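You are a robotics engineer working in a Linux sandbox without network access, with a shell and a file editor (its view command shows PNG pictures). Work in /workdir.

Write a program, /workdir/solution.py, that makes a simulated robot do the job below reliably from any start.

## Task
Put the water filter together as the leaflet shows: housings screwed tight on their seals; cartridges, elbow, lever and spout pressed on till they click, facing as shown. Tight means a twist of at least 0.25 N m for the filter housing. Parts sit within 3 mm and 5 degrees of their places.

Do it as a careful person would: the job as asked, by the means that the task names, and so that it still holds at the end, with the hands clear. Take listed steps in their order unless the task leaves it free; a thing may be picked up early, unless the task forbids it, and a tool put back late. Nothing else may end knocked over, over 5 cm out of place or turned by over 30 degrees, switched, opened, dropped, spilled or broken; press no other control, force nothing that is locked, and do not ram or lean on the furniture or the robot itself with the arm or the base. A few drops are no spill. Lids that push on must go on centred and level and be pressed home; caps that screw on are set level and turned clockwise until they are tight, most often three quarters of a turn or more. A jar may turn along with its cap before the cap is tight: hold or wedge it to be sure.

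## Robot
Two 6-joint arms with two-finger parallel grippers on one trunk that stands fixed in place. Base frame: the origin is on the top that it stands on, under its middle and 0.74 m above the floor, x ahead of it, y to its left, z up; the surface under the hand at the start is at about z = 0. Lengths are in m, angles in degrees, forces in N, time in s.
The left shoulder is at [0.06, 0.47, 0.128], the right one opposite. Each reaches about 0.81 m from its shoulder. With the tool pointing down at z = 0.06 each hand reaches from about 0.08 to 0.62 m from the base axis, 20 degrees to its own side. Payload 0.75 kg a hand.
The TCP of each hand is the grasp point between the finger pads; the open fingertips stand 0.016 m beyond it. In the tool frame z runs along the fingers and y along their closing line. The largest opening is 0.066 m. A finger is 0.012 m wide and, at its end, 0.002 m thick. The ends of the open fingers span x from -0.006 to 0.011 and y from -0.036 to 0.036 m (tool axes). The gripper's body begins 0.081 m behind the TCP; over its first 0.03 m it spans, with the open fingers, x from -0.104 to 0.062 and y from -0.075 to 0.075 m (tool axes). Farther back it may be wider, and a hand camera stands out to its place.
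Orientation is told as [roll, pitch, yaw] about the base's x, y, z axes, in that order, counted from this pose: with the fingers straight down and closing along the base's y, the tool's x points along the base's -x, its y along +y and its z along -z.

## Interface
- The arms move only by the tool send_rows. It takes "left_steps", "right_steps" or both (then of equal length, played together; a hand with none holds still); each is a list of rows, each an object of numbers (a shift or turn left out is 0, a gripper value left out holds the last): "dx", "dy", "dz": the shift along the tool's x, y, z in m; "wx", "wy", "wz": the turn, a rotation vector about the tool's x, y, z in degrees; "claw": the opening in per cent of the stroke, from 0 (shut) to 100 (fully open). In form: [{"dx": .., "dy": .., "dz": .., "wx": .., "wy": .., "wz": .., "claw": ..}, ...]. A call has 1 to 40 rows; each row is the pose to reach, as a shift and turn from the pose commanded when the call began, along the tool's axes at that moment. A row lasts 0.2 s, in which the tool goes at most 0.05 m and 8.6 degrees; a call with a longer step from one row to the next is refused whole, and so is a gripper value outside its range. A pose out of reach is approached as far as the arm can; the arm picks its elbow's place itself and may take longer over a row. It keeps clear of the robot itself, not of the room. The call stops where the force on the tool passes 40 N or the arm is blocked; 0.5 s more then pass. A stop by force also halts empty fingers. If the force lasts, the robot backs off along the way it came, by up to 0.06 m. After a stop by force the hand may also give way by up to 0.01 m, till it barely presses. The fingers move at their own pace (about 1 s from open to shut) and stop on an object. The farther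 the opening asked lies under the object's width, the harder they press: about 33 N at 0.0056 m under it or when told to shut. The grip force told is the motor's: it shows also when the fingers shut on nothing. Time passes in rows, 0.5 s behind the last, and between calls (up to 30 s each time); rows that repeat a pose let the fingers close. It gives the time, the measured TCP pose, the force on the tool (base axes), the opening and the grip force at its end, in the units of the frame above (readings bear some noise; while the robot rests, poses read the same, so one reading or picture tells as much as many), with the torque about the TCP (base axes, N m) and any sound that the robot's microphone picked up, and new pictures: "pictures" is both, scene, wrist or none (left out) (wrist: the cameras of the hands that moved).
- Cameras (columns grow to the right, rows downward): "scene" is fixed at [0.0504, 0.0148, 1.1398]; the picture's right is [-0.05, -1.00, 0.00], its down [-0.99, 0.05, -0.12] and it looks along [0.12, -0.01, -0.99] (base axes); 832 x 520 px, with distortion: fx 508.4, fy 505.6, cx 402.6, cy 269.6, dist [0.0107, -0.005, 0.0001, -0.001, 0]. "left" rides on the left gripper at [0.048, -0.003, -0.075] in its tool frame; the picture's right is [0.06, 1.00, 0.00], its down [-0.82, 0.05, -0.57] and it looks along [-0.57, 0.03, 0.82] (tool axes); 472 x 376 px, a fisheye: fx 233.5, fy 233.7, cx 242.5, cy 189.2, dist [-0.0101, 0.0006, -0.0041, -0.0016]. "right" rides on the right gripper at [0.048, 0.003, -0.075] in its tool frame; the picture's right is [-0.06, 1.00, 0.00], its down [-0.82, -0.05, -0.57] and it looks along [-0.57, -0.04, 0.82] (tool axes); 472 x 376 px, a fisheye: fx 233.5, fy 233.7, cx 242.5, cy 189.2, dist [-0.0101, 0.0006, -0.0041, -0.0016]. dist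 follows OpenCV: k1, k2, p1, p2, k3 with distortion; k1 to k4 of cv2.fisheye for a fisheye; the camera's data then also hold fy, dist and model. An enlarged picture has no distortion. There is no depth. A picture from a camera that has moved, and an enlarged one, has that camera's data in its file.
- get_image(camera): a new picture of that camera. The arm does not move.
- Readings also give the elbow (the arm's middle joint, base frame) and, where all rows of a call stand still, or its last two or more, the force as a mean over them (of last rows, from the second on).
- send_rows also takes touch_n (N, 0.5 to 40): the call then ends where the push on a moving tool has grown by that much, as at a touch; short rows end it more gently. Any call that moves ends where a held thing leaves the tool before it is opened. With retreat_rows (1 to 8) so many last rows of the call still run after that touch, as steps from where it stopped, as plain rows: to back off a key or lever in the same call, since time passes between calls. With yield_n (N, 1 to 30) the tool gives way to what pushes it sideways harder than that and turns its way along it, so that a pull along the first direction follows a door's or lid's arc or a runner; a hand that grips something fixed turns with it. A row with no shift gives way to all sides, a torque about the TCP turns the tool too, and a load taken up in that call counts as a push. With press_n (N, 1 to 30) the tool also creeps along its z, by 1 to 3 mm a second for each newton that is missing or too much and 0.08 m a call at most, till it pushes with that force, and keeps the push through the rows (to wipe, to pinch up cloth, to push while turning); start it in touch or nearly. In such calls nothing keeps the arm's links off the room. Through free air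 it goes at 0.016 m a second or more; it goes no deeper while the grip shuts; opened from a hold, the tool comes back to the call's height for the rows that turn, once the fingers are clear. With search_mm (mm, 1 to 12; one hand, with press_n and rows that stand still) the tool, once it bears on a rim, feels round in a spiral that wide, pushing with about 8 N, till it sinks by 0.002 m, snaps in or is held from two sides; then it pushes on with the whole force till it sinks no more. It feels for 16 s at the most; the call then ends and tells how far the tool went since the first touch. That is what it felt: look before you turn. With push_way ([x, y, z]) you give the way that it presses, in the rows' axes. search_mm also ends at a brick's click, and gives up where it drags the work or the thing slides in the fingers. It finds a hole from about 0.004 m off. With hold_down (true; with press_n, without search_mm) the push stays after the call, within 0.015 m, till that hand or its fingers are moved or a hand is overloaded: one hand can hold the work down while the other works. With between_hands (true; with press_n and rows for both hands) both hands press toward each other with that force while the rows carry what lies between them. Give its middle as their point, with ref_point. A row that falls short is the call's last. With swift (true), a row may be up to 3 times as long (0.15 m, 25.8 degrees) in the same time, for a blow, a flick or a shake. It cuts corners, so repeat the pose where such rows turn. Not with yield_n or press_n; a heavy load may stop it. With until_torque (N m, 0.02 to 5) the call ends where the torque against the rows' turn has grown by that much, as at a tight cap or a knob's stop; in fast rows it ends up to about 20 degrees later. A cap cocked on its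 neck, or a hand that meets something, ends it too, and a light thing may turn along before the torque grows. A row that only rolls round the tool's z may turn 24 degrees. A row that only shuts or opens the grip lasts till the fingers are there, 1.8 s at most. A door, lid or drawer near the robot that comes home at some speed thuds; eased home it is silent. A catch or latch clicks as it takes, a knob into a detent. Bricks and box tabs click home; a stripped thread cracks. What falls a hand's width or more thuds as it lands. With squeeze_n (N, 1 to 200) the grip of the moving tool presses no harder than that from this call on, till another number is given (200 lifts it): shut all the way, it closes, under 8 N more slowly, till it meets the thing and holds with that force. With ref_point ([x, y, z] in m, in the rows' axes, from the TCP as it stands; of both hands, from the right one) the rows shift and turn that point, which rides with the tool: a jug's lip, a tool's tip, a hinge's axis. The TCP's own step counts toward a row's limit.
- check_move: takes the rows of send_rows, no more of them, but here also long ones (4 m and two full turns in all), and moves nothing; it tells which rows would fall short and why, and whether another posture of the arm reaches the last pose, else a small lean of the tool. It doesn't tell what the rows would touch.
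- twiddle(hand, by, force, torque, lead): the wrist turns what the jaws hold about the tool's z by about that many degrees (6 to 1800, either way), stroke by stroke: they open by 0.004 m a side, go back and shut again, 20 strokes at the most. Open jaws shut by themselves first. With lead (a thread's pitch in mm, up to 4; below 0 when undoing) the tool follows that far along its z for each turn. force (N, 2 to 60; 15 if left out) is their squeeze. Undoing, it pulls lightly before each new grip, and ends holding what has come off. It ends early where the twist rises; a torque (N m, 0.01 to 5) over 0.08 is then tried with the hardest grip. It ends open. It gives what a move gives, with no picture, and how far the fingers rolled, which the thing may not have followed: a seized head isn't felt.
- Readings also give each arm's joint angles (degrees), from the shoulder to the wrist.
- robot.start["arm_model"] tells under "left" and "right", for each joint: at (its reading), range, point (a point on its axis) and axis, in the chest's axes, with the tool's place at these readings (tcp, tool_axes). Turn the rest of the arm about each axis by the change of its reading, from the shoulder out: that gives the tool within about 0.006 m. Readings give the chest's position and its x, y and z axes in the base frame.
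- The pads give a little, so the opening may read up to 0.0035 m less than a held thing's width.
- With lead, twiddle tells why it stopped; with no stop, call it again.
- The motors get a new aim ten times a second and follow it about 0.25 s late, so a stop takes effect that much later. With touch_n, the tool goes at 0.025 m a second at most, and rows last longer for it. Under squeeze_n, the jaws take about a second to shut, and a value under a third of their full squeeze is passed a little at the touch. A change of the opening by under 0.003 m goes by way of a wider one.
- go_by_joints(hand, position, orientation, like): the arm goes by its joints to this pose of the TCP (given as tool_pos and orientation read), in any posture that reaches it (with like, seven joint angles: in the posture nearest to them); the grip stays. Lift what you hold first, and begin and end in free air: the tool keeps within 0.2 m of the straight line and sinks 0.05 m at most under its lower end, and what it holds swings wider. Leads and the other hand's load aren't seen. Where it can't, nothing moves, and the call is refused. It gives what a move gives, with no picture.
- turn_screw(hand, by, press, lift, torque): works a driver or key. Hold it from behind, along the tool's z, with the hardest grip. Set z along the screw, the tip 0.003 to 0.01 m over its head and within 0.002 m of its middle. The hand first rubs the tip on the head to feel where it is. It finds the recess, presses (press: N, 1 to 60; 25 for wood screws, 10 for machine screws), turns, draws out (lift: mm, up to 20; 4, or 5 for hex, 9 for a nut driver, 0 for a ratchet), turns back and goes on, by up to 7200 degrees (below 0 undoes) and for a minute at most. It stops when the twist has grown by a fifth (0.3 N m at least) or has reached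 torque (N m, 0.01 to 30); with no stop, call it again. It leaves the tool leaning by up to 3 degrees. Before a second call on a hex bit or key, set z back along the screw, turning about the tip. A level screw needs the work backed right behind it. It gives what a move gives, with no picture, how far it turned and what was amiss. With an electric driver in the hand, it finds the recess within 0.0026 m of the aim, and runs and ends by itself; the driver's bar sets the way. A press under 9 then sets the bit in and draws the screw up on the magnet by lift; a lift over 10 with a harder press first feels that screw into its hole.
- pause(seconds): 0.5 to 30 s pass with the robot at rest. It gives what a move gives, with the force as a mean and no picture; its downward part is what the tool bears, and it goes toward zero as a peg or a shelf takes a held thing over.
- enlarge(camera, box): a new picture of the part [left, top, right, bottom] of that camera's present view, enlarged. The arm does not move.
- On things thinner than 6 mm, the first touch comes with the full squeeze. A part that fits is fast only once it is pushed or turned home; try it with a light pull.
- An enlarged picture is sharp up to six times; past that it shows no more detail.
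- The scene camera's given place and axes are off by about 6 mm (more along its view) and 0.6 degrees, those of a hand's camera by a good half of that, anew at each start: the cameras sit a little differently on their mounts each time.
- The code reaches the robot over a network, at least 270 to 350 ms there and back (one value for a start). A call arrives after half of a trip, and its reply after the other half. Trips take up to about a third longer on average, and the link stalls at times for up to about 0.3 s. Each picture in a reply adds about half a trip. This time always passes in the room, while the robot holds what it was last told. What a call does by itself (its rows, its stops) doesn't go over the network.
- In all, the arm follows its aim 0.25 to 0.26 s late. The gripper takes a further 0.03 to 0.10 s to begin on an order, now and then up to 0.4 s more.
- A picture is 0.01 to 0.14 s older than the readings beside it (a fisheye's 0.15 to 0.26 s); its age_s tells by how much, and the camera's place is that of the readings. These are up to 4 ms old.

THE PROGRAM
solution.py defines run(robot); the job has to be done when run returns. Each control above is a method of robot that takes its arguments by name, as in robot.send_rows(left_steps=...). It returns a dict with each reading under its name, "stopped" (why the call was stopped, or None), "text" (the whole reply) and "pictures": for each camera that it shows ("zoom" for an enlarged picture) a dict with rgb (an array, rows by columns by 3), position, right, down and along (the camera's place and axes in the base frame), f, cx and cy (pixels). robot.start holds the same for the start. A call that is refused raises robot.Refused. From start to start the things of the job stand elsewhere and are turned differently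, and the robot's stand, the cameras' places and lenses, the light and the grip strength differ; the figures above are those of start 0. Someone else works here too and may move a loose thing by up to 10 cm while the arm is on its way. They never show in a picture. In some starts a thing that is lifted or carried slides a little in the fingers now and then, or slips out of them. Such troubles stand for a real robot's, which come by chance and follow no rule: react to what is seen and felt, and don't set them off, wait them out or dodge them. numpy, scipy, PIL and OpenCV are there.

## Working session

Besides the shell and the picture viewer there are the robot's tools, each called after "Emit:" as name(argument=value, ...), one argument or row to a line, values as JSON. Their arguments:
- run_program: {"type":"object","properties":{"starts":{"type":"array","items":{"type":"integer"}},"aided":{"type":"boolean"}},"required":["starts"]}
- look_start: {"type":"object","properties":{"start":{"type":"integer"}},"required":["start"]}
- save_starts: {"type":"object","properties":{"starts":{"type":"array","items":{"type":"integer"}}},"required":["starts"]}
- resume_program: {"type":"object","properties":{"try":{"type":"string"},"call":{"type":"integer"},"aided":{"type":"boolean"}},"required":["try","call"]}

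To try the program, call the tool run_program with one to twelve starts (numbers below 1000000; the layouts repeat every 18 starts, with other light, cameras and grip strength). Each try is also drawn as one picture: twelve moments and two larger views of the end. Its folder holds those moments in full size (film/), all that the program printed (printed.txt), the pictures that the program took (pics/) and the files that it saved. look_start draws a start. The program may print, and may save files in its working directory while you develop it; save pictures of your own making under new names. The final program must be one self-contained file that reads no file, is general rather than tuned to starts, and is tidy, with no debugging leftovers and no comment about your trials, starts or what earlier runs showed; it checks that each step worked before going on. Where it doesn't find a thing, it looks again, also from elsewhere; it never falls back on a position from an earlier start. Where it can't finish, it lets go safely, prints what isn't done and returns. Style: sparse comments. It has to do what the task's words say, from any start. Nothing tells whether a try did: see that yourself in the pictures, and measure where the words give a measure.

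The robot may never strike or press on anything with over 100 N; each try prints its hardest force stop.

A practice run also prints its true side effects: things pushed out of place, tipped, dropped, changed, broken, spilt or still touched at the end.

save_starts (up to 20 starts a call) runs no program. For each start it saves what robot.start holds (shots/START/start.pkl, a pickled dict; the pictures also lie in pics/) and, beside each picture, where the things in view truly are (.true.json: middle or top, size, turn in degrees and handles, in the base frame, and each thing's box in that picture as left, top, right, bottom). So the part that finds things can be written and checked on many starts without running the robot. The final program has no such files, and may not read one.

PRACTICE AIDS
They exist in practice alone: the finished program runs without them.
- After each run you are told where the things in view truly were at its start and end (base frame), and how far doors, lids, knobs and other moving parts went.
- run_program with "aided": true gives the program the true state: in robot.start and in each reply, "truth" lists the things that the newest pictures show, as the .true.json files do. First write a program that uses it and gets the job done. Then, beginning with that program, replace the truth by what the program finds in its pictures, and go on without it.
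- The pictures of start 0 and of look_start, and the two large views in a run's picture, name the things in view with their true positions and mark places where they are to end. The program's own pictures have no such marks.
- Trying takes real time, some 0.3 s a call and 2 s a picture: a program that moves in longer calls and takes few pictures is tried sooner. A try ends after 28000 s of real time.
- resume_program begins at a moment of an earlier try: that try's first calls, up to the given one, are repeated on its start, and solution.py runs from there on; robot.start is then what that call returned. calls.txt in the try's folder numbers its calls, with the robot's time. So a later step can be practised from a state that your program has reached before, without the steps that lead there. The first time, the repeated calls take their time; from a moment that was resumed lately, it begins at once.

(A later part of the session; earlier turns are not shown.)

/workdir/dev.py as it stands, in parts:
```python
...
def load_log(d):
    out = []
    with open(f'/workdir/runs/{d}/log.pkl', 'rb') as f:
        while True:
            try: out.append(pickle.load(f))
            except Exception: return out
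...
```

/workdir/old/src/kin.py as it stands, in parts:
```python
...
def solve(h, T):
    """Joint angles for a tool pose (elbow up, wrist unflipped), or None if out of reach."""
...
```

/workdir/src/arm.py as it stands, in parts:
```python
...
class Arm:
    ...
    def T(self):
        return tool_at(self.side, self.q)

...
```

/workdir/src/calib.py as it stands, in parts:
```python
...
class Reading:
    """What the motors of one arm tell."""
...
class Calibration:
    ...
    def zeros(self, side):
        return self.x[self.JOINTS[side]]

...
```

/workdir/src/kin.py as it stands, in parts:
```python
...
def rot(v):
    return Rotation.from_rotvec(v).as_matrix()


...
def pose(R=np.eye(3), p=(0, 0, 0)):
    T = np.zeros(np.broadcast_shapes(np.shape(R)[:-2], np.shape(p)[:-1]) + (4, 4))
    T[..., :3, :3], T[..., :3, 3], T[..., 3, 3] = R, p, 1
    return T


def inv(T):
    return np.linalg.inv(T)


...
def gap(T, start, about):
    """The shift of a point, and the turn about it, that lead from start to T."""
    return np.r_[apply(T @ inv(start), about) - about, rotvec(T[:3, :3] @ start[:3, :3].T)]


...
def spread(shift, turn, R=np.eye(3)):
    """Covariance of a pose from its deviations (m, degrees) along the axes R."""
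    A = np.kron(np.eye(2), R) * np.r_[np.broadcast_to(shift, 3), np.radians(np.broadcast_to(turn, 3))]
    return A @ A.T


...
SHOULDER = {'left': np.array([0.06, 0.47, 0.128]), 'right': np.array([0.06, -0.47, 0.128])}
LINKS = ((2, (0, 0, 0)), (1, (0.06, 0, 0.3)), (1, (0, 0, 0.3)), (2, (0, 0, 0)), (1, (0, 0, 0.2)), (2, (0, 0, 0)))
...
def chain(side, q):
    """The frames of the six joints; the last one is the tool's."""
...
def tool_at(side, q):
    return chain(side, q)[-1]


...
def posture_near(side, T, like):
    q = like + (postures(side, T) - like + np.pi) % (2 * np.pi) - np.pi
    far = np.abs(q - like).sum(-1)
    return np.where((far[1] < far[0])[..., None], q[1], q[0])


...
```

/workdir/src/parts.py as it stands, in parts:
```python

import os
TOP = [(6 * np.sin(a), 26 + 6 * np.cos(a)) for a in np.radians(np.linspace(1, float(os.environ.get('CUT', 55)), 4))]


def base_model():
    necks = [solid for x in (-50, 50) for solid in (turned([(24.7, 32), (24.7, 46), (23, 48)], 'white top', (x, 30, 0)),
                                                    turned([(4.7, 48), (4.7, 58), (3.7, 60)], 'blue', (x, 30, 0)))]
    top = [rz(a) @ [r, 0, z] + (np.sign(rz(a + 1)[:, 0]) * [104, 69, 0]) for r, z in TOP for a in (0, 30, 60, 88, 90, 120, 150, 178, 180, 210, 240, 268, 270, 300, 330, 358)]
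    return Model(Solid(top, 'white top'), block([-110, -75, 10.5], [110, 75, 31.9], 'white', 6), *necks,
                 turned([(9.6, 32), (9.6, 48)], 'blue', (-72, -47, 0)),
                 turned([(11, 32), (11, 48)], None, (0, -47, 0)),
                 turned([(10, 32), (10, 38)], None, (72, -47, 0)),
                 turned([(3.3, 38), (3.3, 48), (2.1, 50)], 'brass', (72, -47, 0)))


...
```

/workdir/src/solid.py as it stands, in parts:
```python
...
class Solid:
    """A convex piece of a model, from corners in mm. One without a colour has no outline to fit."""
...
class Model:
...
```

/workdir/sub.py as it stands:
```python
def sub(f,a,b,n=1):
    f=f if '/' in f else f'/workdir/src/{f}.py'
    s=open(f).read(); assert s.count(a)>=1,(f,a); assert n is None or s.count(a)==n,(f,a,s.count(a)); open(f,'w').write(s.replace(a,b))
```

```bash
cd /workdir
python - <<'E'
from sub import sub
sub('parts',"import os\nTOP = [(6 * np.sin(a), 26 + 6 * np.cos(a)) for a in np.radians(np.linspace(1, float(os.environ.get('CUT', 55)), 4))]\n\n\n","")
s=open('src/parts.py').read(); a=s.index('    top = [rz'); b=s.index('    return Model(Solid(top')
s=s[:a]+"""    top = [(sx * (104 + r * np.cos(a)), sy * (69 + r * np.sin(a)), z) for sx in (-1, 1) for sy in (-1, 1)
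           for a in np.radians([0, 30, 60, 90]) for r, z in ((0.1, 32), (2, 31.65), (3.9, 30.6), (5.2, 29))]
"""+s[b:]
open('src/parts.py','w').write(s)
sub('fit',"import os\nCREASE = float(os.environ.get('CREASE', 0.0012))\n","")
sub('fit',"CREASE","0.0012")
E
cat > t8.py <<'E'
from dev import *
L=load_log(sys.argv[1]); a,b=int(sys.argv[2]),int(sys.argv[3]); C={}; last={s:Reading(s,L[0]) for s in SHOULDER}
L=[l for l in L if l['call']!='note']
for n,l in enumerate(L):
    if l['call']=='send_rows':
        s=[k[:-6] for k in l['args'] if k.endswith('_steps')][0]; row=l['args'][s+'_steps'][-1]; r=Reading(s,l)
        C0=C.get(s,last[s].T); C[s]=C0@pose(rot(np.radians([row.get(k,0) for k in('wx','wy','wz')])),[row.get(k,0) for k in('dx','dy','dz')])
        if l['stopped'] or 'press_n' in l['args']: C[s]=r.T
        qc=posture_near(s,C[s],r.q); q0=posture_near(s,C0,last[s].q)
        if a<=n<=b: print(n,len(l['args'][s+'_steps']),'cmd',np.round(np.degrees(qc-q0),2),'got',np.round(np.degrees(r.q-last[s].q),2),'lag',np.round(np.degrees(qc-r.q),2))
        last[s]=r
E
python t8.py 008_start17 24 45 | sed 's/  */ /g'; python t8.py 008_start17 71 80 | sed 's/  */ /g'
```

```text
24 1 cmd [0. 0. 0. 0. 0. 0.] got [-0.02 0.07 -0.11 0.09 -0.09 -0.1 ] lag [-0.45 1.09 -0.63 0.38 0.08 -0.61]
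25 5 cmd [-0.4 4.74 4.67 -0.43 -8.16 2.11] got [-0.68 4.78 3.62 0.01 -7.83 1.6 ] lag [-0.18 1.04 0.42 -0.06 -0.25 -0.09]
26 2 cmd [ 0.59 -0.01 0.24 -0.04 -0.3 0.07] got [ 0.2 0. 0.46 -0.1 -0.61 0.2 ] lag [ 0.21 1.04 0.2 -0. 0.07 -0.22]
27 3 cmd [ 0.04 -1.63 -0.95 0.39 0.63 -0.49] got [ 0.18 0.03 -0.34 0.29 0.86 -0.6 ] lag [ 0.06 -0.62 -0.41 0.1 -0.16 -0.11]
28 2 cmd [-0.49 -0. 0.84 -0.63 -0.87 0.92] got [-0.2 -0.42 0.22 -0.5 -1.13 0.8 ] lag [-0.23 -0.21 0.2 -0.03 0.09 0.01]
29 3 cmd [ 0.43 1.78 0.11 0.59 0.68 -0.68] got [-0.02 0.33 0.21 0.49 0.29 -0.6 ] lag [ 0.21 1.24 0.1 0.07 0.48 -0.07]
30 6 cmd [ 0.02 4.41 2.57 -0.68 -7.34 0.76] got [ 0.13 4.58 2.29 -0.48 -6.75 0.7 ] lag [ 0.1 1.06 0.39 -0.13 -0.1 -0.01]
31 2 cmd [-0.45 -1.68 0.16 0.5 -0.07 -0.71] got [-0.13 -0.11 0.2 0.18 -0.3 -0.5 ] lag [-0.22 -0.51 0.34 0.18 0.12 -0.23]
32 2 cmd [ 0.38 -0.04 0.05 0. 0.47 0.54] got [ 0.07 -0.18 0.16 0.03 0.16 0.6 ] lag [ 0.09 -0.37 0.23 0.15 0.43 -0.29]
33 2 cmd [-0.39 1.67 -0.78 -0.44 -0.57 -0.81] got [-0.19 0.02 0. 0. -0.16 -1. ] lag [-0.11 1.28 -0.55 -0.28 0.02 -0.11]
34 2 cmd [ 0.5 0.11 -0.11 -0.01 0.47 0.91] got [ 0.23 0.26 -0.15 -0.34 0.1 0.7 ] lag [ 0.17 1.13 -0.51 0.04 0.39 0.1 ]
35 1 cmd [0. 0. 0. 0. 0. 0.] got [ 0.1 0.03 -0.09 -0.2 0.19 0.3 ] lag [ 0.06 1.11 -0.41 0.24 0.2 -0.2 ]
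36 6 cmd [-0.05 -6.6 -3.28 0.43 8.28 -0.56] got [-0.05 -4.8 -3.12 0.62 7.99 -0.6 ] lag [ 0.06 -0.7 -0.58 0.05 0.49 -0.16]
37 12 cmd [-14.43 26.47 -40.41 0.14 14.23 2.15] got [-14.33 24.82 -40.07 0.38 14.81 1.8 ] lag [-0.04 0.96 -0.92 -0.19 -0.09 0.19]
41 4 cmd [-0.06 2.64 -1.36 0.23 1.44 -2.43] got [-0.06 2.73 -1.56 0.22 1.15 -2.2 ] lag [-0.04 0.87 -0.73 -0.18 0.2 -0.03]
42 2 cmd [ 0.01 -0.01 0.85 0.02 0.04 0.57] got [-0.06 0.1 -0.05 0.18 0.28 0.1 ] lag [ 0.03 0.76 0.17 -0.33 -0.04 0.44]
43 4 cmd [ 0.42 0.38 0.98 -0.52 -2.02 0.07] got [ 0.11 0.44 0.46 -0.1 -1.45 0.1 ] lag [ 0.34 0.7 0.69 -0.75 -0.62 0.41]
44 3 cmd [-0.38 -1.97 0.46 -0.07 -0.11 -0.42] got [ 0.03 -0. 0.64 -0.49 -0.57 0.1 ] lag [-0.07 -1.27 0.51 -0.33 -0.17 -0.11]
45 2 cmd [-0.06 -0.11 -0.82 0.78 0.67 -0.12] got [-0.06 -0.24 0.05 0.48 0.18 -0.2 ] lag [-0.07 -1.14 -0.36 -0.04 0.32 -0.03]
71 4 cmd [-0.19 3.24 -3.37 -1.11 3.55 -0.44] got [-0.22 2.96 -3.05 -0.91 2.68 -0.6 ] lag [ 0.11 0.45 -0.08 -0.32 -0.11 0.17]
72 2 cmd [ 0.39 0.3 -0.33 0.55 0.48 0.94] got [ 0.15 0.32 -0.37 0.12 0.62 0.8 ] lag [ 0.35 0.43 -0.04 0.11 -0.25 0.3 ]
73 2 cmd [-0.47 0. 0.01 0.05 -0.49 -0.65] got [-0.13 0.51 -0.67 0.09 0.22 -0.2 ] lag [ 0.01 -0.07 0.64 0.07 -0.96 -0.15]
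74 4 cmd [ 0.38 -2.24 0.02 -0.37 0.7 -0.11] got [ 0.07 -0.04 -0.02 -0.08 0.6 -0.2 ] lag [ 0.33 -2.28 0.68 -0.22 -0.86 -0.06]
75 2 cmd [-0.41 -0.17 0.9 0.43 -0.79 0.48] got [-0.01 -0.37 0.71 -0. -1.01 0.3 ] lag [-0.08 -2.08 0.88 0.21 -0.64 0.12]
76 6 cmd [-0.04 2.31 0.98 0. -1.19 0.08] got [-0.16 0.1 1.31 0.18 -0.99 0.2 ] lag [ 0.03 0.13 0.54 0.03 -0.85 0.01]
77 4 cmd [ 0.47 -2.17 -0.75 -0.52 -0.47 -0.49] got [ 0.15 0.06 -0.91 -0.28 -0.44 -0.6 ] lag [ 0.35 -2.09 0.71 -0.21 -0.88 0.11]
78 4 cmd [-0.42 2.26 1.11 0.51 0.81 0.83] got [-0.02 0.01 0.89 -0.01 0.43 1. ] lag [-0.05 0.15 0.93 0.31 -0.5 -0.06]
79 4 cmd [-0.03 -2.21 -0.79 0.12 -0.79 -0.89] got [-0.16 -0.13 -0.19 0.38 -0.92 -1. ] lag [ 0.07 -1.92 0.33 0.04 -0.36 0.05]
80 4 cmd [ 0.47 2.12 0.93 -0.6 0.85 0.89] got [ 0.21 0.09 -0.01 -0.4 1.19 0.5 ] lag [ 0.34 0.1 1.26 -0.15 -0.71 0.44]
```

```bash
cd /workdir
python - <<'E'
from sub import sub
sub('calib',"""        p = tool_at(side, q + np.vstack([np.zeros(6), 1e-4 * np.eye(6)]))[:, :3, 3]
        self.q = q + np.linalg.pinv((p[1:] - p[0]).T * 1e4) @ (self.T[:3, 3] - p[0])
""","""        J, miss = jacobian(side, q, self.T[:3, 3]), gap(self.T, tool_at(side, q), self.T[:3, 3])
        weight = np.linalg.inv(spread(0.00005, 0.03))
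        self.q = q + np.linalg.solve(J.T @ weight @ J + np.eye(6) / 0.002 ** 2, J.T @ weight @ miss)
""")
sub('kin',"def postures(","""def jacobian(side, q, about):
    frames = np.array(chain(side, q))
    axes = np.array([F[:3, axis] for F, (axis, _) in zip(frames, LINKS)])
    return np.c_[np.cross(axes, about - frames[:, :3, 3]), axes].T


def postures(""")
sub('arm',"""            frames = np.array(chain(self.side, self.q))
            axes = np.array([F[:3, axis] for F, (axis, _) in zip(frames, LINKS)])
            J = weight[:, None] * np.c_[np.cross(axes, about - frames[:, :3, 3]), axes].T
""","""            J = weight[:, None] * jacobian(self.side, self.q, about)
""")
E
python t8.py 008_start17 24 45 | sed 's/  */ /g' | cut -c1-150;  python - <<'E'
from dev import *
L=load_log('008_start17')
for l in L[46:52]+L[120:126]:
    if 'left_tool_pos' in l: print(l['call'],l['left_tool_pos'],l['left_orientation'],l['left_joint angles'],l['right_tool_pos'],l['right_orientation'])
E
```

```text
24 1 cmd [ 0. 0. 0. -0. 0. 0.] got [ 0. 0.06 -0.11 0.04 -0.09 -0.02] lag [-0.44 1.1 -0.64 0.34 0.09 -0.59]
25 5 cmd [-0.4 4.74 4.67 -0.43 -8.16 2.11] got [-0.67 4.75 3.67 0. -7.9 1.57] lag [-0.17 1.09 0.37 -0.09 -0.17 -0.05]
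26 2 cmd [ 0.59 -0.01 0.24 -0.04 -0.3 0.07] got [ 0.22 -0. 0.47 -0.13 -0.63 0.18] lag [ 0.2 1.08 0.14 0. 0.17 -0.16]
27 3 cmd [ 0.04 -1.63 -0.95 0.39 0.63 -0.49] got [ 0.16 0.03 -0.34 0.32 0.87 -0.61] lag [ 0.07 -0.58 -0.47 0.08 -0.07 -0.04]
28 2 cmd [-0.49 -0. 0.84 -0.63 -0.87 0.92] got [-0.22 -0.37 0.16 -0.46 -1.03 0.85] lag [-0.2 -0.21 0.21 -0.09 0.09 0.03]
29 3 cmd [ 0.43 1.78 0.11 0.59 0.68 -0.68] got [-0.02 0.28 0.28 0.49 0.18 -0.62] lag [ 0.24 1.29 0.04 0.01 0.59 -0.04]
30 6 cmd [ 0.02 4.41 2.57 -0.68 -7.34 0.76] got [ 0.19 4.62 2.25 -0.59 -6.7 0.68] lag [ 0.07 1.08 0.36 -0.08 -0.06 0.04]
31 2 cmd [-0.45 -1.68 0.16 0.5 -0.07 -0.71] got [-0.2 -0.09 0.18 0.32 -0.26 -0.51] lag [-0.18 -0.5 0.33 0.1 0.13 -0.15]
32 2 cmd [ 0.38 -0.04 0.05 0. 0.47 0.54] got [ 0.1 -0.19 0.17 -0.03 0.14 0.62] lag [ 0.1 -0.36 0.21 0.14 0.47 -0.24]
33 2 cmd [-0.39 1.67 -0.78 -0.44 -0.57 -0.81] got [-0.21 0.03 -0.02 0.05 -0.13 -1.04] lag [-0.08 1.28 -0.56 -0.34 0.03 -0.01]
34 2 cmd [ 0.5 0.11 -0.11 -0.01 0.47 0.91] got [ 0.23 0.24 -0.12 -0.35 0.05 0.66] lag [ 0.19 1.16 -0.54 -0.01 0.45 0.23]
35 1 cmd [ 0. 0. 0. 0. -0. 0.] got [ 0.11 0.02 -0.08 -0.22 0.18 0.35] lag [ 0.08 1.14 -0.46 0.2 0.27 -0.12]
36 6 cmd [-0.05 -6.6 -3.28 0.43 8.28 -0.56] got [-0.09 -4.78 -3.15 0.69 8.05 -0.63] lag [ 0.12 -0.69 -0.59 -0.06 0.5 -0.06]
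37 12 cmd [-14.43 26.47 -40.41 0.14 14.23 2.15] got [-14.29 24.8 -40.03 0.32 14.77 1.89] lag [-0.02 0.98 -0.97 -0.23 -0.03 0.2 ]
41 4 cmd [-0.06 2.64 -1.36 0.23 1.44 -2.43] got [-0.07 2.71 -1.52 0.24 1.1 -2.27] lag [-0.01 0.91 -0.81 -0.24 0.31 0.04]
42 2 cmd [ 0.01 -0.01 0.85 0.02 0.04 0.57] got [-0.05 0.12 -0.09 0.17 0.33 0.19] lag [ 0.05 0.78 0.13 -0.38 0.01 0.42]
43 4 cmd [ 0.42 0.38 0.98 -0.52 -2.02 0.07] got [ 0.12 0.45 0.45 -0.11 -1.43 0.1 ] lag [ 0.35 0.71 0.67 -0.79 -0.58 0.39]
44 3 cmd [-0.38 -1.97 0.46 -0.07 -0.11 -0.42] got [ 0.02 -0. 0.65 -0.47 -0.57 -0.02] lag [-0.05 -1.26 0.48 -0.39 -0.13 -0. ]
45 2 cmd [-0.06 -0.11 -0.82 0.78 0.67 -0.12] got [-0.02 -0.24 0.04 0.39 0.19 -0.16] lag [-0.09 -1.12 -0.38 -0. 0.35 0.03]
send_rows [0.2048, 0.0301, 0.0653] [2.4, -1.6, -18.7] [72.9, 26.2, 0.0, 84.5, -2.8, 70.4, 55.2] [0.0936, -0.3278, 0.3629] [32.2, -38.8, 31.5]
send_rows [0.2045, 0.0305, 0.0656] [2.6, -1.5, -18.6] [73.0, 26.2, 0.0, 84.4, -2.9, 70.7, 55.4] [0.0936, -0.3278, 0.3628] [32.2, -38.8, 31.6]
send_rows [0.2046, 0.027, 0.1466] [1.8, -2.0, -18.4] [73.1, 22.4, 0.0, 74.6, -2.7, 83.4, 55.0] [0.0936, -0.3277, 0.3627] [32.2, -38.9, 31.6]
send_rows [0.1228, 0.034, 0.0752] [5.5, -56.0, -159.3] [59.7, 25.3, 0.0, 103.2, 60.9, 71.7, -128.4] [0.0937, -0.3274, 0.3629] [32.3, -39.0, 31.4]
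send_rows [0.1228, 0.0335, 0.0637] [5.7, -56.2, -159.5] [59.7, 26.9, 0.0, 103.5, 61.6, 71.0, -130.3] [0.0937, -0.3274, 0.3629] [32.3, -39.0, 31.4]
send_rows [0.1228, 0.0335, 0.0636] [6.2, -56.4, -159.9] [59.6, 26.9, 0.0, 103.6, 61.8, 71.0, -130.7] [0.0937, -0.3274, 0.3629] [32.3, -39.0, 31.4]
```

```bash
cd /workdir && ls -la . src && wc -l src/*.py && cat build.sh show.sh sub.py
```

```text
.:
total 152
drwxr-xr-x 10 agent agent  4096 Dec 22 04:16 .
drwxr-xr-x 22 root  root   4096 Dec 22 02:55 ..
drwxr-xr-x  2 agent agent  4096 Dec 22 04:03 __pycache__
-rwxr-xr-x  1 agent agent   245 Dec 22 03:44 build.sh
-rw-r--r--  1 agent agent  1641 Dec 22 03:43 dev.py
-rw-r--r--  1 agent agent   521 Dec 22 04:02 mont.py
drwxr-xr-x  3 agent agent  4096 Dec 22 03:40 old
drwxr-xr-x  2 agent agent  4096 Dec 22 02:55 pics
drwxr-xr-x 20 agent agent  4096 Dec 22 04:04 runs
drwxr-xr-x 24 agent agent  4096 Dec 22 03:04 shots
-rwxr-xr-x  1 agent agent   246 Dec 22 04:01 show.sh
-rw-r--r--  1 agent agent 55862 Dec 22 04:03 solution.py
drwxr-xr-x  2 agent agent  4096 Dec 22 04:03 src
drwxr-xr-x  3 agent agent  4096 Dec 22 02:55 start0
-rw-r--r--  1 agent agent   204 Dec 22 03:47 sub.py
-rw-r--r--  1 agent agent   925 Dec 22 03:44 t1.py
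-rw-r--r--  1 agent agent   346 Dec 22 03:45 t2.py
-rw-r--r--  1 agent agent   852 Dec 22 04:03 t3.py
-rw-r--r--  1 agent agent  1762 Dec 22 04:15 t4.py
-rw-r--r--  1 agent agent  2192 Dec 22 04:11 t5.py
-rw-r--r--  1 agent agent  2502 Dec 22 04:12 t6.py
-rw-r--r--  1 agent agent  2202 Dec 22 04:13 t7.py
-rw-r--r--  1 agent agent   799 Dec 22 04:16 t8.py
drwxr-xr-x  2 agent agent  4096 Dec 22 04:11 tmp

src:
total 100
drwxr-xr-x  2 agent agent 4096 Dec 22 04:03 .
drwxr-xr-x 10 agent agent 4096 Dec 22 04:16 ..
-rw-r--r--  1 agent agent 8923 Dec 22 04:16 arm.py
-rw-r--r--  1 agent agent 3850 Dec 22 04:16 calib.py
-rw-r--r--  1 agent agent 2570 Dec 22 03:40 cam.py
-rw-r--r--  1 agent agent 3188 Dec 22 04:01 devlib.py
-rw-r--r--  1 agent agent 8927 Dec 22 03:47 exp.py
-rw-r--r--  1 agent agent  961 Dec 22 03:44 exp1.py
-rw-r--r--  1 agent agent 1127 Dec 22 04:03 exp2.py
-rw-r--r--  1 agent agent 1526 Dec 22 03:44 fake.py
-rw-r--r--  1 agent agent 6501 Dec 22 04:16 fit.py
-rw-r--r--  1 agent agent 3206 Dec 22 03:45 grasp.py
-rw-r--r--  1 agent agent 5131 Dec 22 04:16 kin.py
-rw-r--r--  1 agent agent 4231 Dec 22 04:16 parts.py
-rw-r--r--  1 agent agent 4620 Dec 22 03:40 solid.py
-rw-r--r--  1 agent agent 4126 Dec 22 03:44 world.py
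  177 src/arm.py
   77 src/calib.py
   59 src/cam.py
   46 src/devlib.py
  140 src/exp.py
   17 src/exp1.py
   17 src/exp2.py
   25 src/fake.py
  124 src/fit.py
   57 src/grasp.py
  163 src/kin.py
   70 src/parts.py
  100 src/solid.py
   89 src/world.py
 1161 total
#!/bin/bash
# usage: build.sh extra modules
cd /workdir/src; out=/workdir/solution.py; : > $out
for m in kin cam solid parts fit calib arm grasp find world "$@"; do [ -f $m.py ] && cat $m.py >> $out; done
python -m py_compile $out && wc -l $out
#!/bin/bash
grep -v 'send_rows {} head pan, tilt: \[[-0-9., ]*\]$' /workdir/runs/$1/dev.txt | sed 's/head pan, tilt: \[[-0-9., ]*\] | //; s/head pan, tilt: \[[-0-9., ]*\]//; s/, '"'push_way'"': \[[^]]*\]//; s/np\.float64//g; s/np\.//g; s/, /,/g'
def sub(f,a,b,n=1):
    f=f if '/' in f else f'/workdir/src/{f}.py'
    s=open(f).read(); assert s.count(a)>=1,(f,a); assert n is None or s.count(a)==n,(f,a,s.count(a)); open(f,'w').write(s.replace(a,b))
```

```bash
cd /workdir && cat src/kin.py src/cam.py src/solid.py
```

```text
"""Puts the water filter together: seals, elbow, lever, cartridges, housings and spout."""
from functools import lru_cache

import cv2
import numpy as np
from scipy.sparse.csgraph import dijkstra
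from scipy.spatial import ConvexHull
from scipy.spatial.transform import Rotation

X, Y, Z = np.eye(3)


# ---- Geometry

def unit(v):
    return v / (np.linalg.norm(v, axis=-1, keepdims=True) + 1e-12)


def ramp(x, lo, hi):
    return np.clip((x - lo) / (hi - lo), 0, 1)


def rot(v):
    return Rotation.from_rotvec(v).as_matrix()


def rotvec(R):
    return Rotation.from_matrix(R).as_rotvec()


def spin(axis, angle):
    i, j = (axis + 1) % 3, (axis + 2) % 3
    R = np.zeros(np.shape(angle) + (3, 3))
    R[..., axis, axis] = 1
    R[..., i, i] = R[..., j, j] = np.cos(angle)
    R[..., j, i], R[..., i, j] = np.sin(angle), -np.sin(angle)
    return R


def rx(degrees):
    return spin(0, np.radians(degrees))


def ry(degrees):
    return spin(1, np.radians(degrees))


def rz(degrees):
    return spin(2, np.radians(degrees))


def pose(R=np.eye(3), p=(0, 0, 0)):
    T = np.zeros(np.broadcast_shapes(np.shape(R)[:-2], np.shape(p)[:-1]) + (4, 4))
    T[..., :3, :3], T[..., :3, 3], T[..., 3, 3] = R, p, 1
    return T


def inv(T):
    return np.linalg.inv(T)


def apply(T, p):
    return np.asarray(p) @ T[:3, :3].T + T[:3, 3]


def raised(T, height):
    return pose(p=np.multiply.outer(height, Z)) @ T


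def backed(T, distance):
    return T @ pose(p=np.multiply.outer(distance, -Z))


def nudged(T, x, about):
    R = rot(x[3:])
    return pose(R @ T[:3, :3], about + x[:3] + R @ (T[:3, 3] - about))


def gap(T, start, about):
    """The shift of a point, and the turn about it, that lead from start to T."""
    return np.r_[apply(T @ inv(start), about) - about, rotvec(T[:3, :3] @ start[:3, :3].T)]


def heading(v):
    return np.degrees(np.arctan2(v[1], v[0]))


def angle_between(a, b):
    return np.degrees(np.arccos(np.clip(np.sum(unit(a) * unit(b), -1), -1, 1)))


def spread(shift, turn, R=np.eye(3)):
    """Covariance of a pose from its deviations (m, degrees) along the axes R."""
    A = np.kron(np.eye(2), R) * np.r_[np.broadcast_to(shift, 3), np.radians(np.broadcast_to(turn, 3))]
    return A @ A.T


# ---- Arm kinematics

SHOULDER = {'left': np.array([0.06, 0.47, 0.128]), 'right': np.array([0.06, -0.47, 0.128])}
LINKS = ((2, (0, 0, 0)), (1, (0.06, 0, 0.3)), (1, (0, 0, 0.3)), (2, (0, 0, 0)), (1, (0, 0, 0.2)), (2, (0, 0, 0)))
LIMITS = np.array([[-130, -95, 26, -162, -80, -166], [130, 63, 165, 162, 118, 166]])
DOWN = np.diag([-1.0, 1, -1])
STROKE = 0.066


def chain(side, q):
    """The frames of the six joints; the last one is the tool's."""
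    R, p, frames = np.eye(3), SHOULDER[side], []
    for k, (axis, link) in enumerate(LINKS):
        R = R @ spin(axis, q[..., k])
        frames.append(pose(R, p))
        p = p + R @ link
    return frames


def tool_at(side, q):
    return chain(side, q)[-1]


def jacobian(side, q, about):
    frames = np.array(chain(side, q))
    axes = np.array([F[:3, axis] for F, (axis, _) in zip(frames, LINKS)])
    return np.c_[np.cross(axes, about - frames[:, :3, 3]), axes].T


def postures(side, T):
    """Joint angles for tool poses, with the wrist bent down and bent up; NaN out of reach."""
    w = T[..., :3, 3] - 0.2 * T[..., :3, 2] - SHOULDER[side]
    r, upper, kink = np.hypot(w[..., 0], w[..., 1]), np.hypot(0.06, 0.3), np.arctan2(0.06, 0.3)
    cos = (r * r + w[..., 2] ** 2 - upper ** 2 - 0.09) / (0.6 * upper)
    bend = np.arccos(np.where(np.abs(cos) < 1, cos, np.nan))
    waist = np.arctan2(w[..., 1], w[..., 0])
    shoulder = np.arctan2(r, w[..., 2]) - np.arctan2(0.3 * np.sin(bend), upper + 0.3 * np.cos(bend)) - kink
    W = np.swapaxes(spin(2, waist) @ spin(1, shoulder + bend + kink), -1, -2) @ T[..., :3, :3]
    return np.stack([np.stack([waist, shoulder, bend + kink, np.arctan2(s * W[..., 1, 2], s * W[..., 0, 2]),
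                               s * np.arccos(np.clip(W[..., 2, 2], -1, 1)),
                               np.arctan2(s * W[..., 2, 1], -s * W[..., 2, 0])], -1) for s in (1, -1)])


def posture_near(side, T, like):
    q = like + (postures(side, T) - like + np.pi) % (2 * np.pi) - np.pi
    far = np.abs(q - like).sum(-1)
    return np.where((far[1] < far[0])[..., None], q[1], q[0])


def strain(q):
    """A cost that grows toward the joints' limits and is infinite beyond them."""
    d = np.degrees(q)
    room = np.minimum(d - LIMITS[0], LIMITS[1] - d)
    room[..., 4] = np.minimum(room[..., 4], np.maximum(98 - d[..., 4], 120 - np.abs(d[..., 5])))
    return np.where(room.min(-1) > 0, np.sum(ramp(room, 22, 0) ** 2, -1), np.inf)


def straight(side, q, T, about=None):
    """Joint angles along the straight way from q to the tool pose T."""
    start = tool_at(side, q)
    about = start[:3, 3] if about is None else about
    way, path = gap(T, start, about), [q]
    steps = int(max(np.linalg.norm(way[:3]) / 0.008, np.linalg.norm(way[3:]) / 0.06)) + 1
    for k in range(1, steps + 1):
        path.append(posture_near(side, nudged(start, way * k / steps, about), path[-1]))


# ---- Cameras

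class View:
    """A picture in balanced colours, with the pose of its camera."""

    def __init__(self, picture, gain, side=None, reading=None):
        self.rgb, self.gain, self.side, self.reading = picture['rgb'], gain, side, reading
        self.image = self.rgb.astype(np.float32) * np.float32(gain)
        self.f, self.fy = picture['f'], picture.get('fy', picture['f'])
        self.centre = np.array([picture['cx'], picture['cy']])
        self.model, self.k = picture.get('model'), np.array(picture.get('dist', []), float)
        U, _, V = np.linalg.svd(np.c_[picture['right'], picture['down'], picture['along']])
        self.T = self.told = pose(U @ V, picture['position'])
        self.blockers = []

    def pixels(self, c):
        x, y, z, k = c[..., 0], c[..., 1], c[..., 2], self.k
        if self.model == 'fisheye':
            r = np.hypot(x, y) + 1e-12
            a = np.minimum(np.arctan2(r, z), 1.45)
            s = a * (1 + a**2 * (k[0] + a**2 * (k[1] + a**2 * (k[2] + a**2 * k[3])))) / r
            x, y = x * s, y * s
        else:
            z = np.maximum(z, 1e-4)
            x, y = x / z, y / z
            if self.model:
                r2 = np.minimum(x * x + y * y, 3)
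                s = 1 + r2 * (k[0] + r2 * (k[1] + r2 * k[4]))
                x, y = (x * s + 2 * k[2] * x * y + k[3] * (r2 + 2 * x * x),
                        y * s + 2 * k[3] * x * y + k[2] * (r2 + 2 * y * y))
        return np.stack([x * self.f, y * self.fy], -1) + self.centre

    def project(self, p):
        return self.pixels((np.asarray(p) - self.T[:3, 3]) @ self.T[:3, :3])

    def rays(self, uv):
        def lift(m):
            if self.model != 'fisheye':
                return np.concatenate([m, np.ones_like(m[..., :1])], -1)
            a = np.linalg.norm(m, axis=-1, keepdims=True) + 1e-12
            return np.concatenate([m * np.sin(a) / a, np.cos(a)], -1)

        m = (uv - self.centre) / [self.f, self.fy]
        for _ in range(5 if self.model else 0):
            m = m + (uv - self.pixels(lift(m))) / [self.f, self.fy]
        return unit(lift(m) @ self.T[:3, :3].T)

    def on_plane(self, uv, z):
        d = self.rays(uv)
        return self.T[:3, 3] + d * ((z - self.T[2, 3]) / np.minimum(d[..., 2], -1e-3))[..., None]

    def shows(self, uv, margin=3):
        h, w = self.rgb.shape[:2]
        inside = np.all((uv > margin) & (uv < np.array([w, h]) - 1 - margin), -1)
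        if self.model == 'fisheye':
            inside &= np.linalg.norm(uv - self.centre, axis=-1) < 1.02 * self.f
        return inside


# ---- Models

class Solid:
    """A convex piece of a model, from corners in mm. One without a colour has no outline to fit."""

    def __init__(self, corners, colour=None):
        p = np.asarray(corners, float) / 1000
        hull = ConvexHull(p)
        eq, self.colour = hull.equations, colour
        face, k = np.divmod(np.arange(3 * len(eq)), 3)
        other = hull.neighbors.ravel()
        keep = (face < other) & (np.sum(eq[face, :3] * eq[other, :3], 1) < 1 - 1e-7)
        face, other, k = face[keep], other[keep], k[keep]
        self.a, self.b = p[hull.simplices[face, (k + 1) % 3]], p[hull.simplices[face, (k + 2) % 3]]
        self.sides = eq[face], eq[other]
        self.planes = eq[np.unique(np.round(eq, 6) + 0.0, axis=0, return_index=True)[1]]
        self.corners = p[hull.vertices]
        self.middle, self.half = (p.min(0) + p.max(0)) / 2, np.ptp(p, axis=0) / 2
        self.radius = np.linalg.norm(p - self.middle, axis=1).max()

    def hit(self, eye, rays):
        depth = np.full(len(rays), np.inf)
        to = self.middle - eye
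        near = np.flatnonzero(to @ to - (rays @ to) ** 2 < self.radius ** 2)
        if len(near):
            slope = rays[near] @ self.planes[:, :3].T
            t = -(self.planes[:, :3] @ eye + self.planes[:, 3]) / (slope + 1e-15)
            enter, leave = np.where(slope < 0, t, 0).max(1), np.where(slope < 0, np.inf, t).min(1)
            depth[near] = np.where((enter < leave) & (enter > 0), enter, np.inf)
        return depth

    def outline(self, eye, step):
        """Points, tangents and outward directions of the silhouette."""
        front, back = (side[:, :3] @ eye + side[:, 3] > 0 for side in self.sides)
        a, b = self.a[front != back], self.b[front != back]
        length = np.linalg.norm(b - a, axis=1)
        ends = np.cumsum(length)
        s = np.arange(0.5 * step, length.sum() - 1e-9, step)
        i = np.searchsorted(ends, s)
        along = (b - a)[i] / length[i, None]
        p = b[i] - along * (ends[i] - s)[:, None]
        out = unit(np.cross(along, p - eye))
        return p, along, out * np.sign(np.sum(out * (p - self.middle), 1))[:, None]


class Model:
    def __init__(self, *solids):
        self.solids = solids
        self.corners = p = np.vstack([s.corners for s in solids])
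        self.middle, self.half = (p.min(0) + p.max(0)) / 2, np.ptp(p, axis=0) / 2
        self.radius = np.linalg.norm(p - self.middle, axis=1).max()


def turned(profile, colour=None, at=(0, 0, 0), R=np.eye(3)):
    """A solid of revolution from (radius, height) pairs."""
    a = np.arange(28) * 2 * np.pi / 28
    p = np.vstack([np.c_[1.004 * r * np.cos(a), 1.004 * r * np.sin(a), h + 0 * a] for r, h in profile])
    return Solid(p @ R.T + at, colour)


def block(lo, hi, colour=None, fillet=0.0):
    signs = np.array([(i, j, k) for i in (-1, 1) for j in (-1, 1) for k in (-1, 1)])
    core = np.where(signs < 0, lo, hi) - signs * fillet
    fan = unit(np.array([v for v in np.ndindex(3, 3, 3) if max(v) == 2], float))
    return Solid(np.vstack([c + fillet * fan * s for c, s in zip(core, signs)]), colour)


def swept(sections, colour):
    return [Solid(np.vstack(pair), colour) for pair in zip(sections[:-1], sections[1:])]


def cast(scene, eye, rays):
    """Depth and colour of the first solid that each ray meets, and its number; scene: [(model, pose)]."""
    depth, first, colours = np.full(len(rays), np.inf), np.full(len(rays), -1), []
    for model, T in scene:
        e, r = (eye - T[:3, 3]) @ T[:3, :3], rays @ T[:3, :3]
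        to = model.middle - e
        if np.any(to @ to - np.maximum(r @ to, 0) ** 2 < model.radius ** 2):
            for solid in model.solids:
                d = solid.hit(e, r)
                first[d < depth] = len(colours)
                depth = np.minimum(d, depth)
                colours.append(solid.colour or '')
    return depth, np.array(colours + [''])[first], first


def distances(points, scene, cap):
    """Distance from points to the nearest solid, where it is under cap."""
    best = np.array(cap, float)
    for model, T in scene:
        p = (points - T[:3, 3]) @ T[:3, :3]
        near = np.flatnonzero((np.abs(p - model.middle) - model.half).max(1) < best)
        for solid in model.solids if len(near) else ():
            box = np.linalg.norm(np.maximum(np.abs(p[near] - solid.middle) - solid.half, 0), axis=1)
            i, box = near[box < best[near]], box[box < best[near]]
            d = (p[i] @ solid.planes[:, :3].T + solid.planes[:, 3]).max(1)
            best[i] = np.minimum(best[i], np.where(box > 0, np.maximum(d, box), d))
    return best
```

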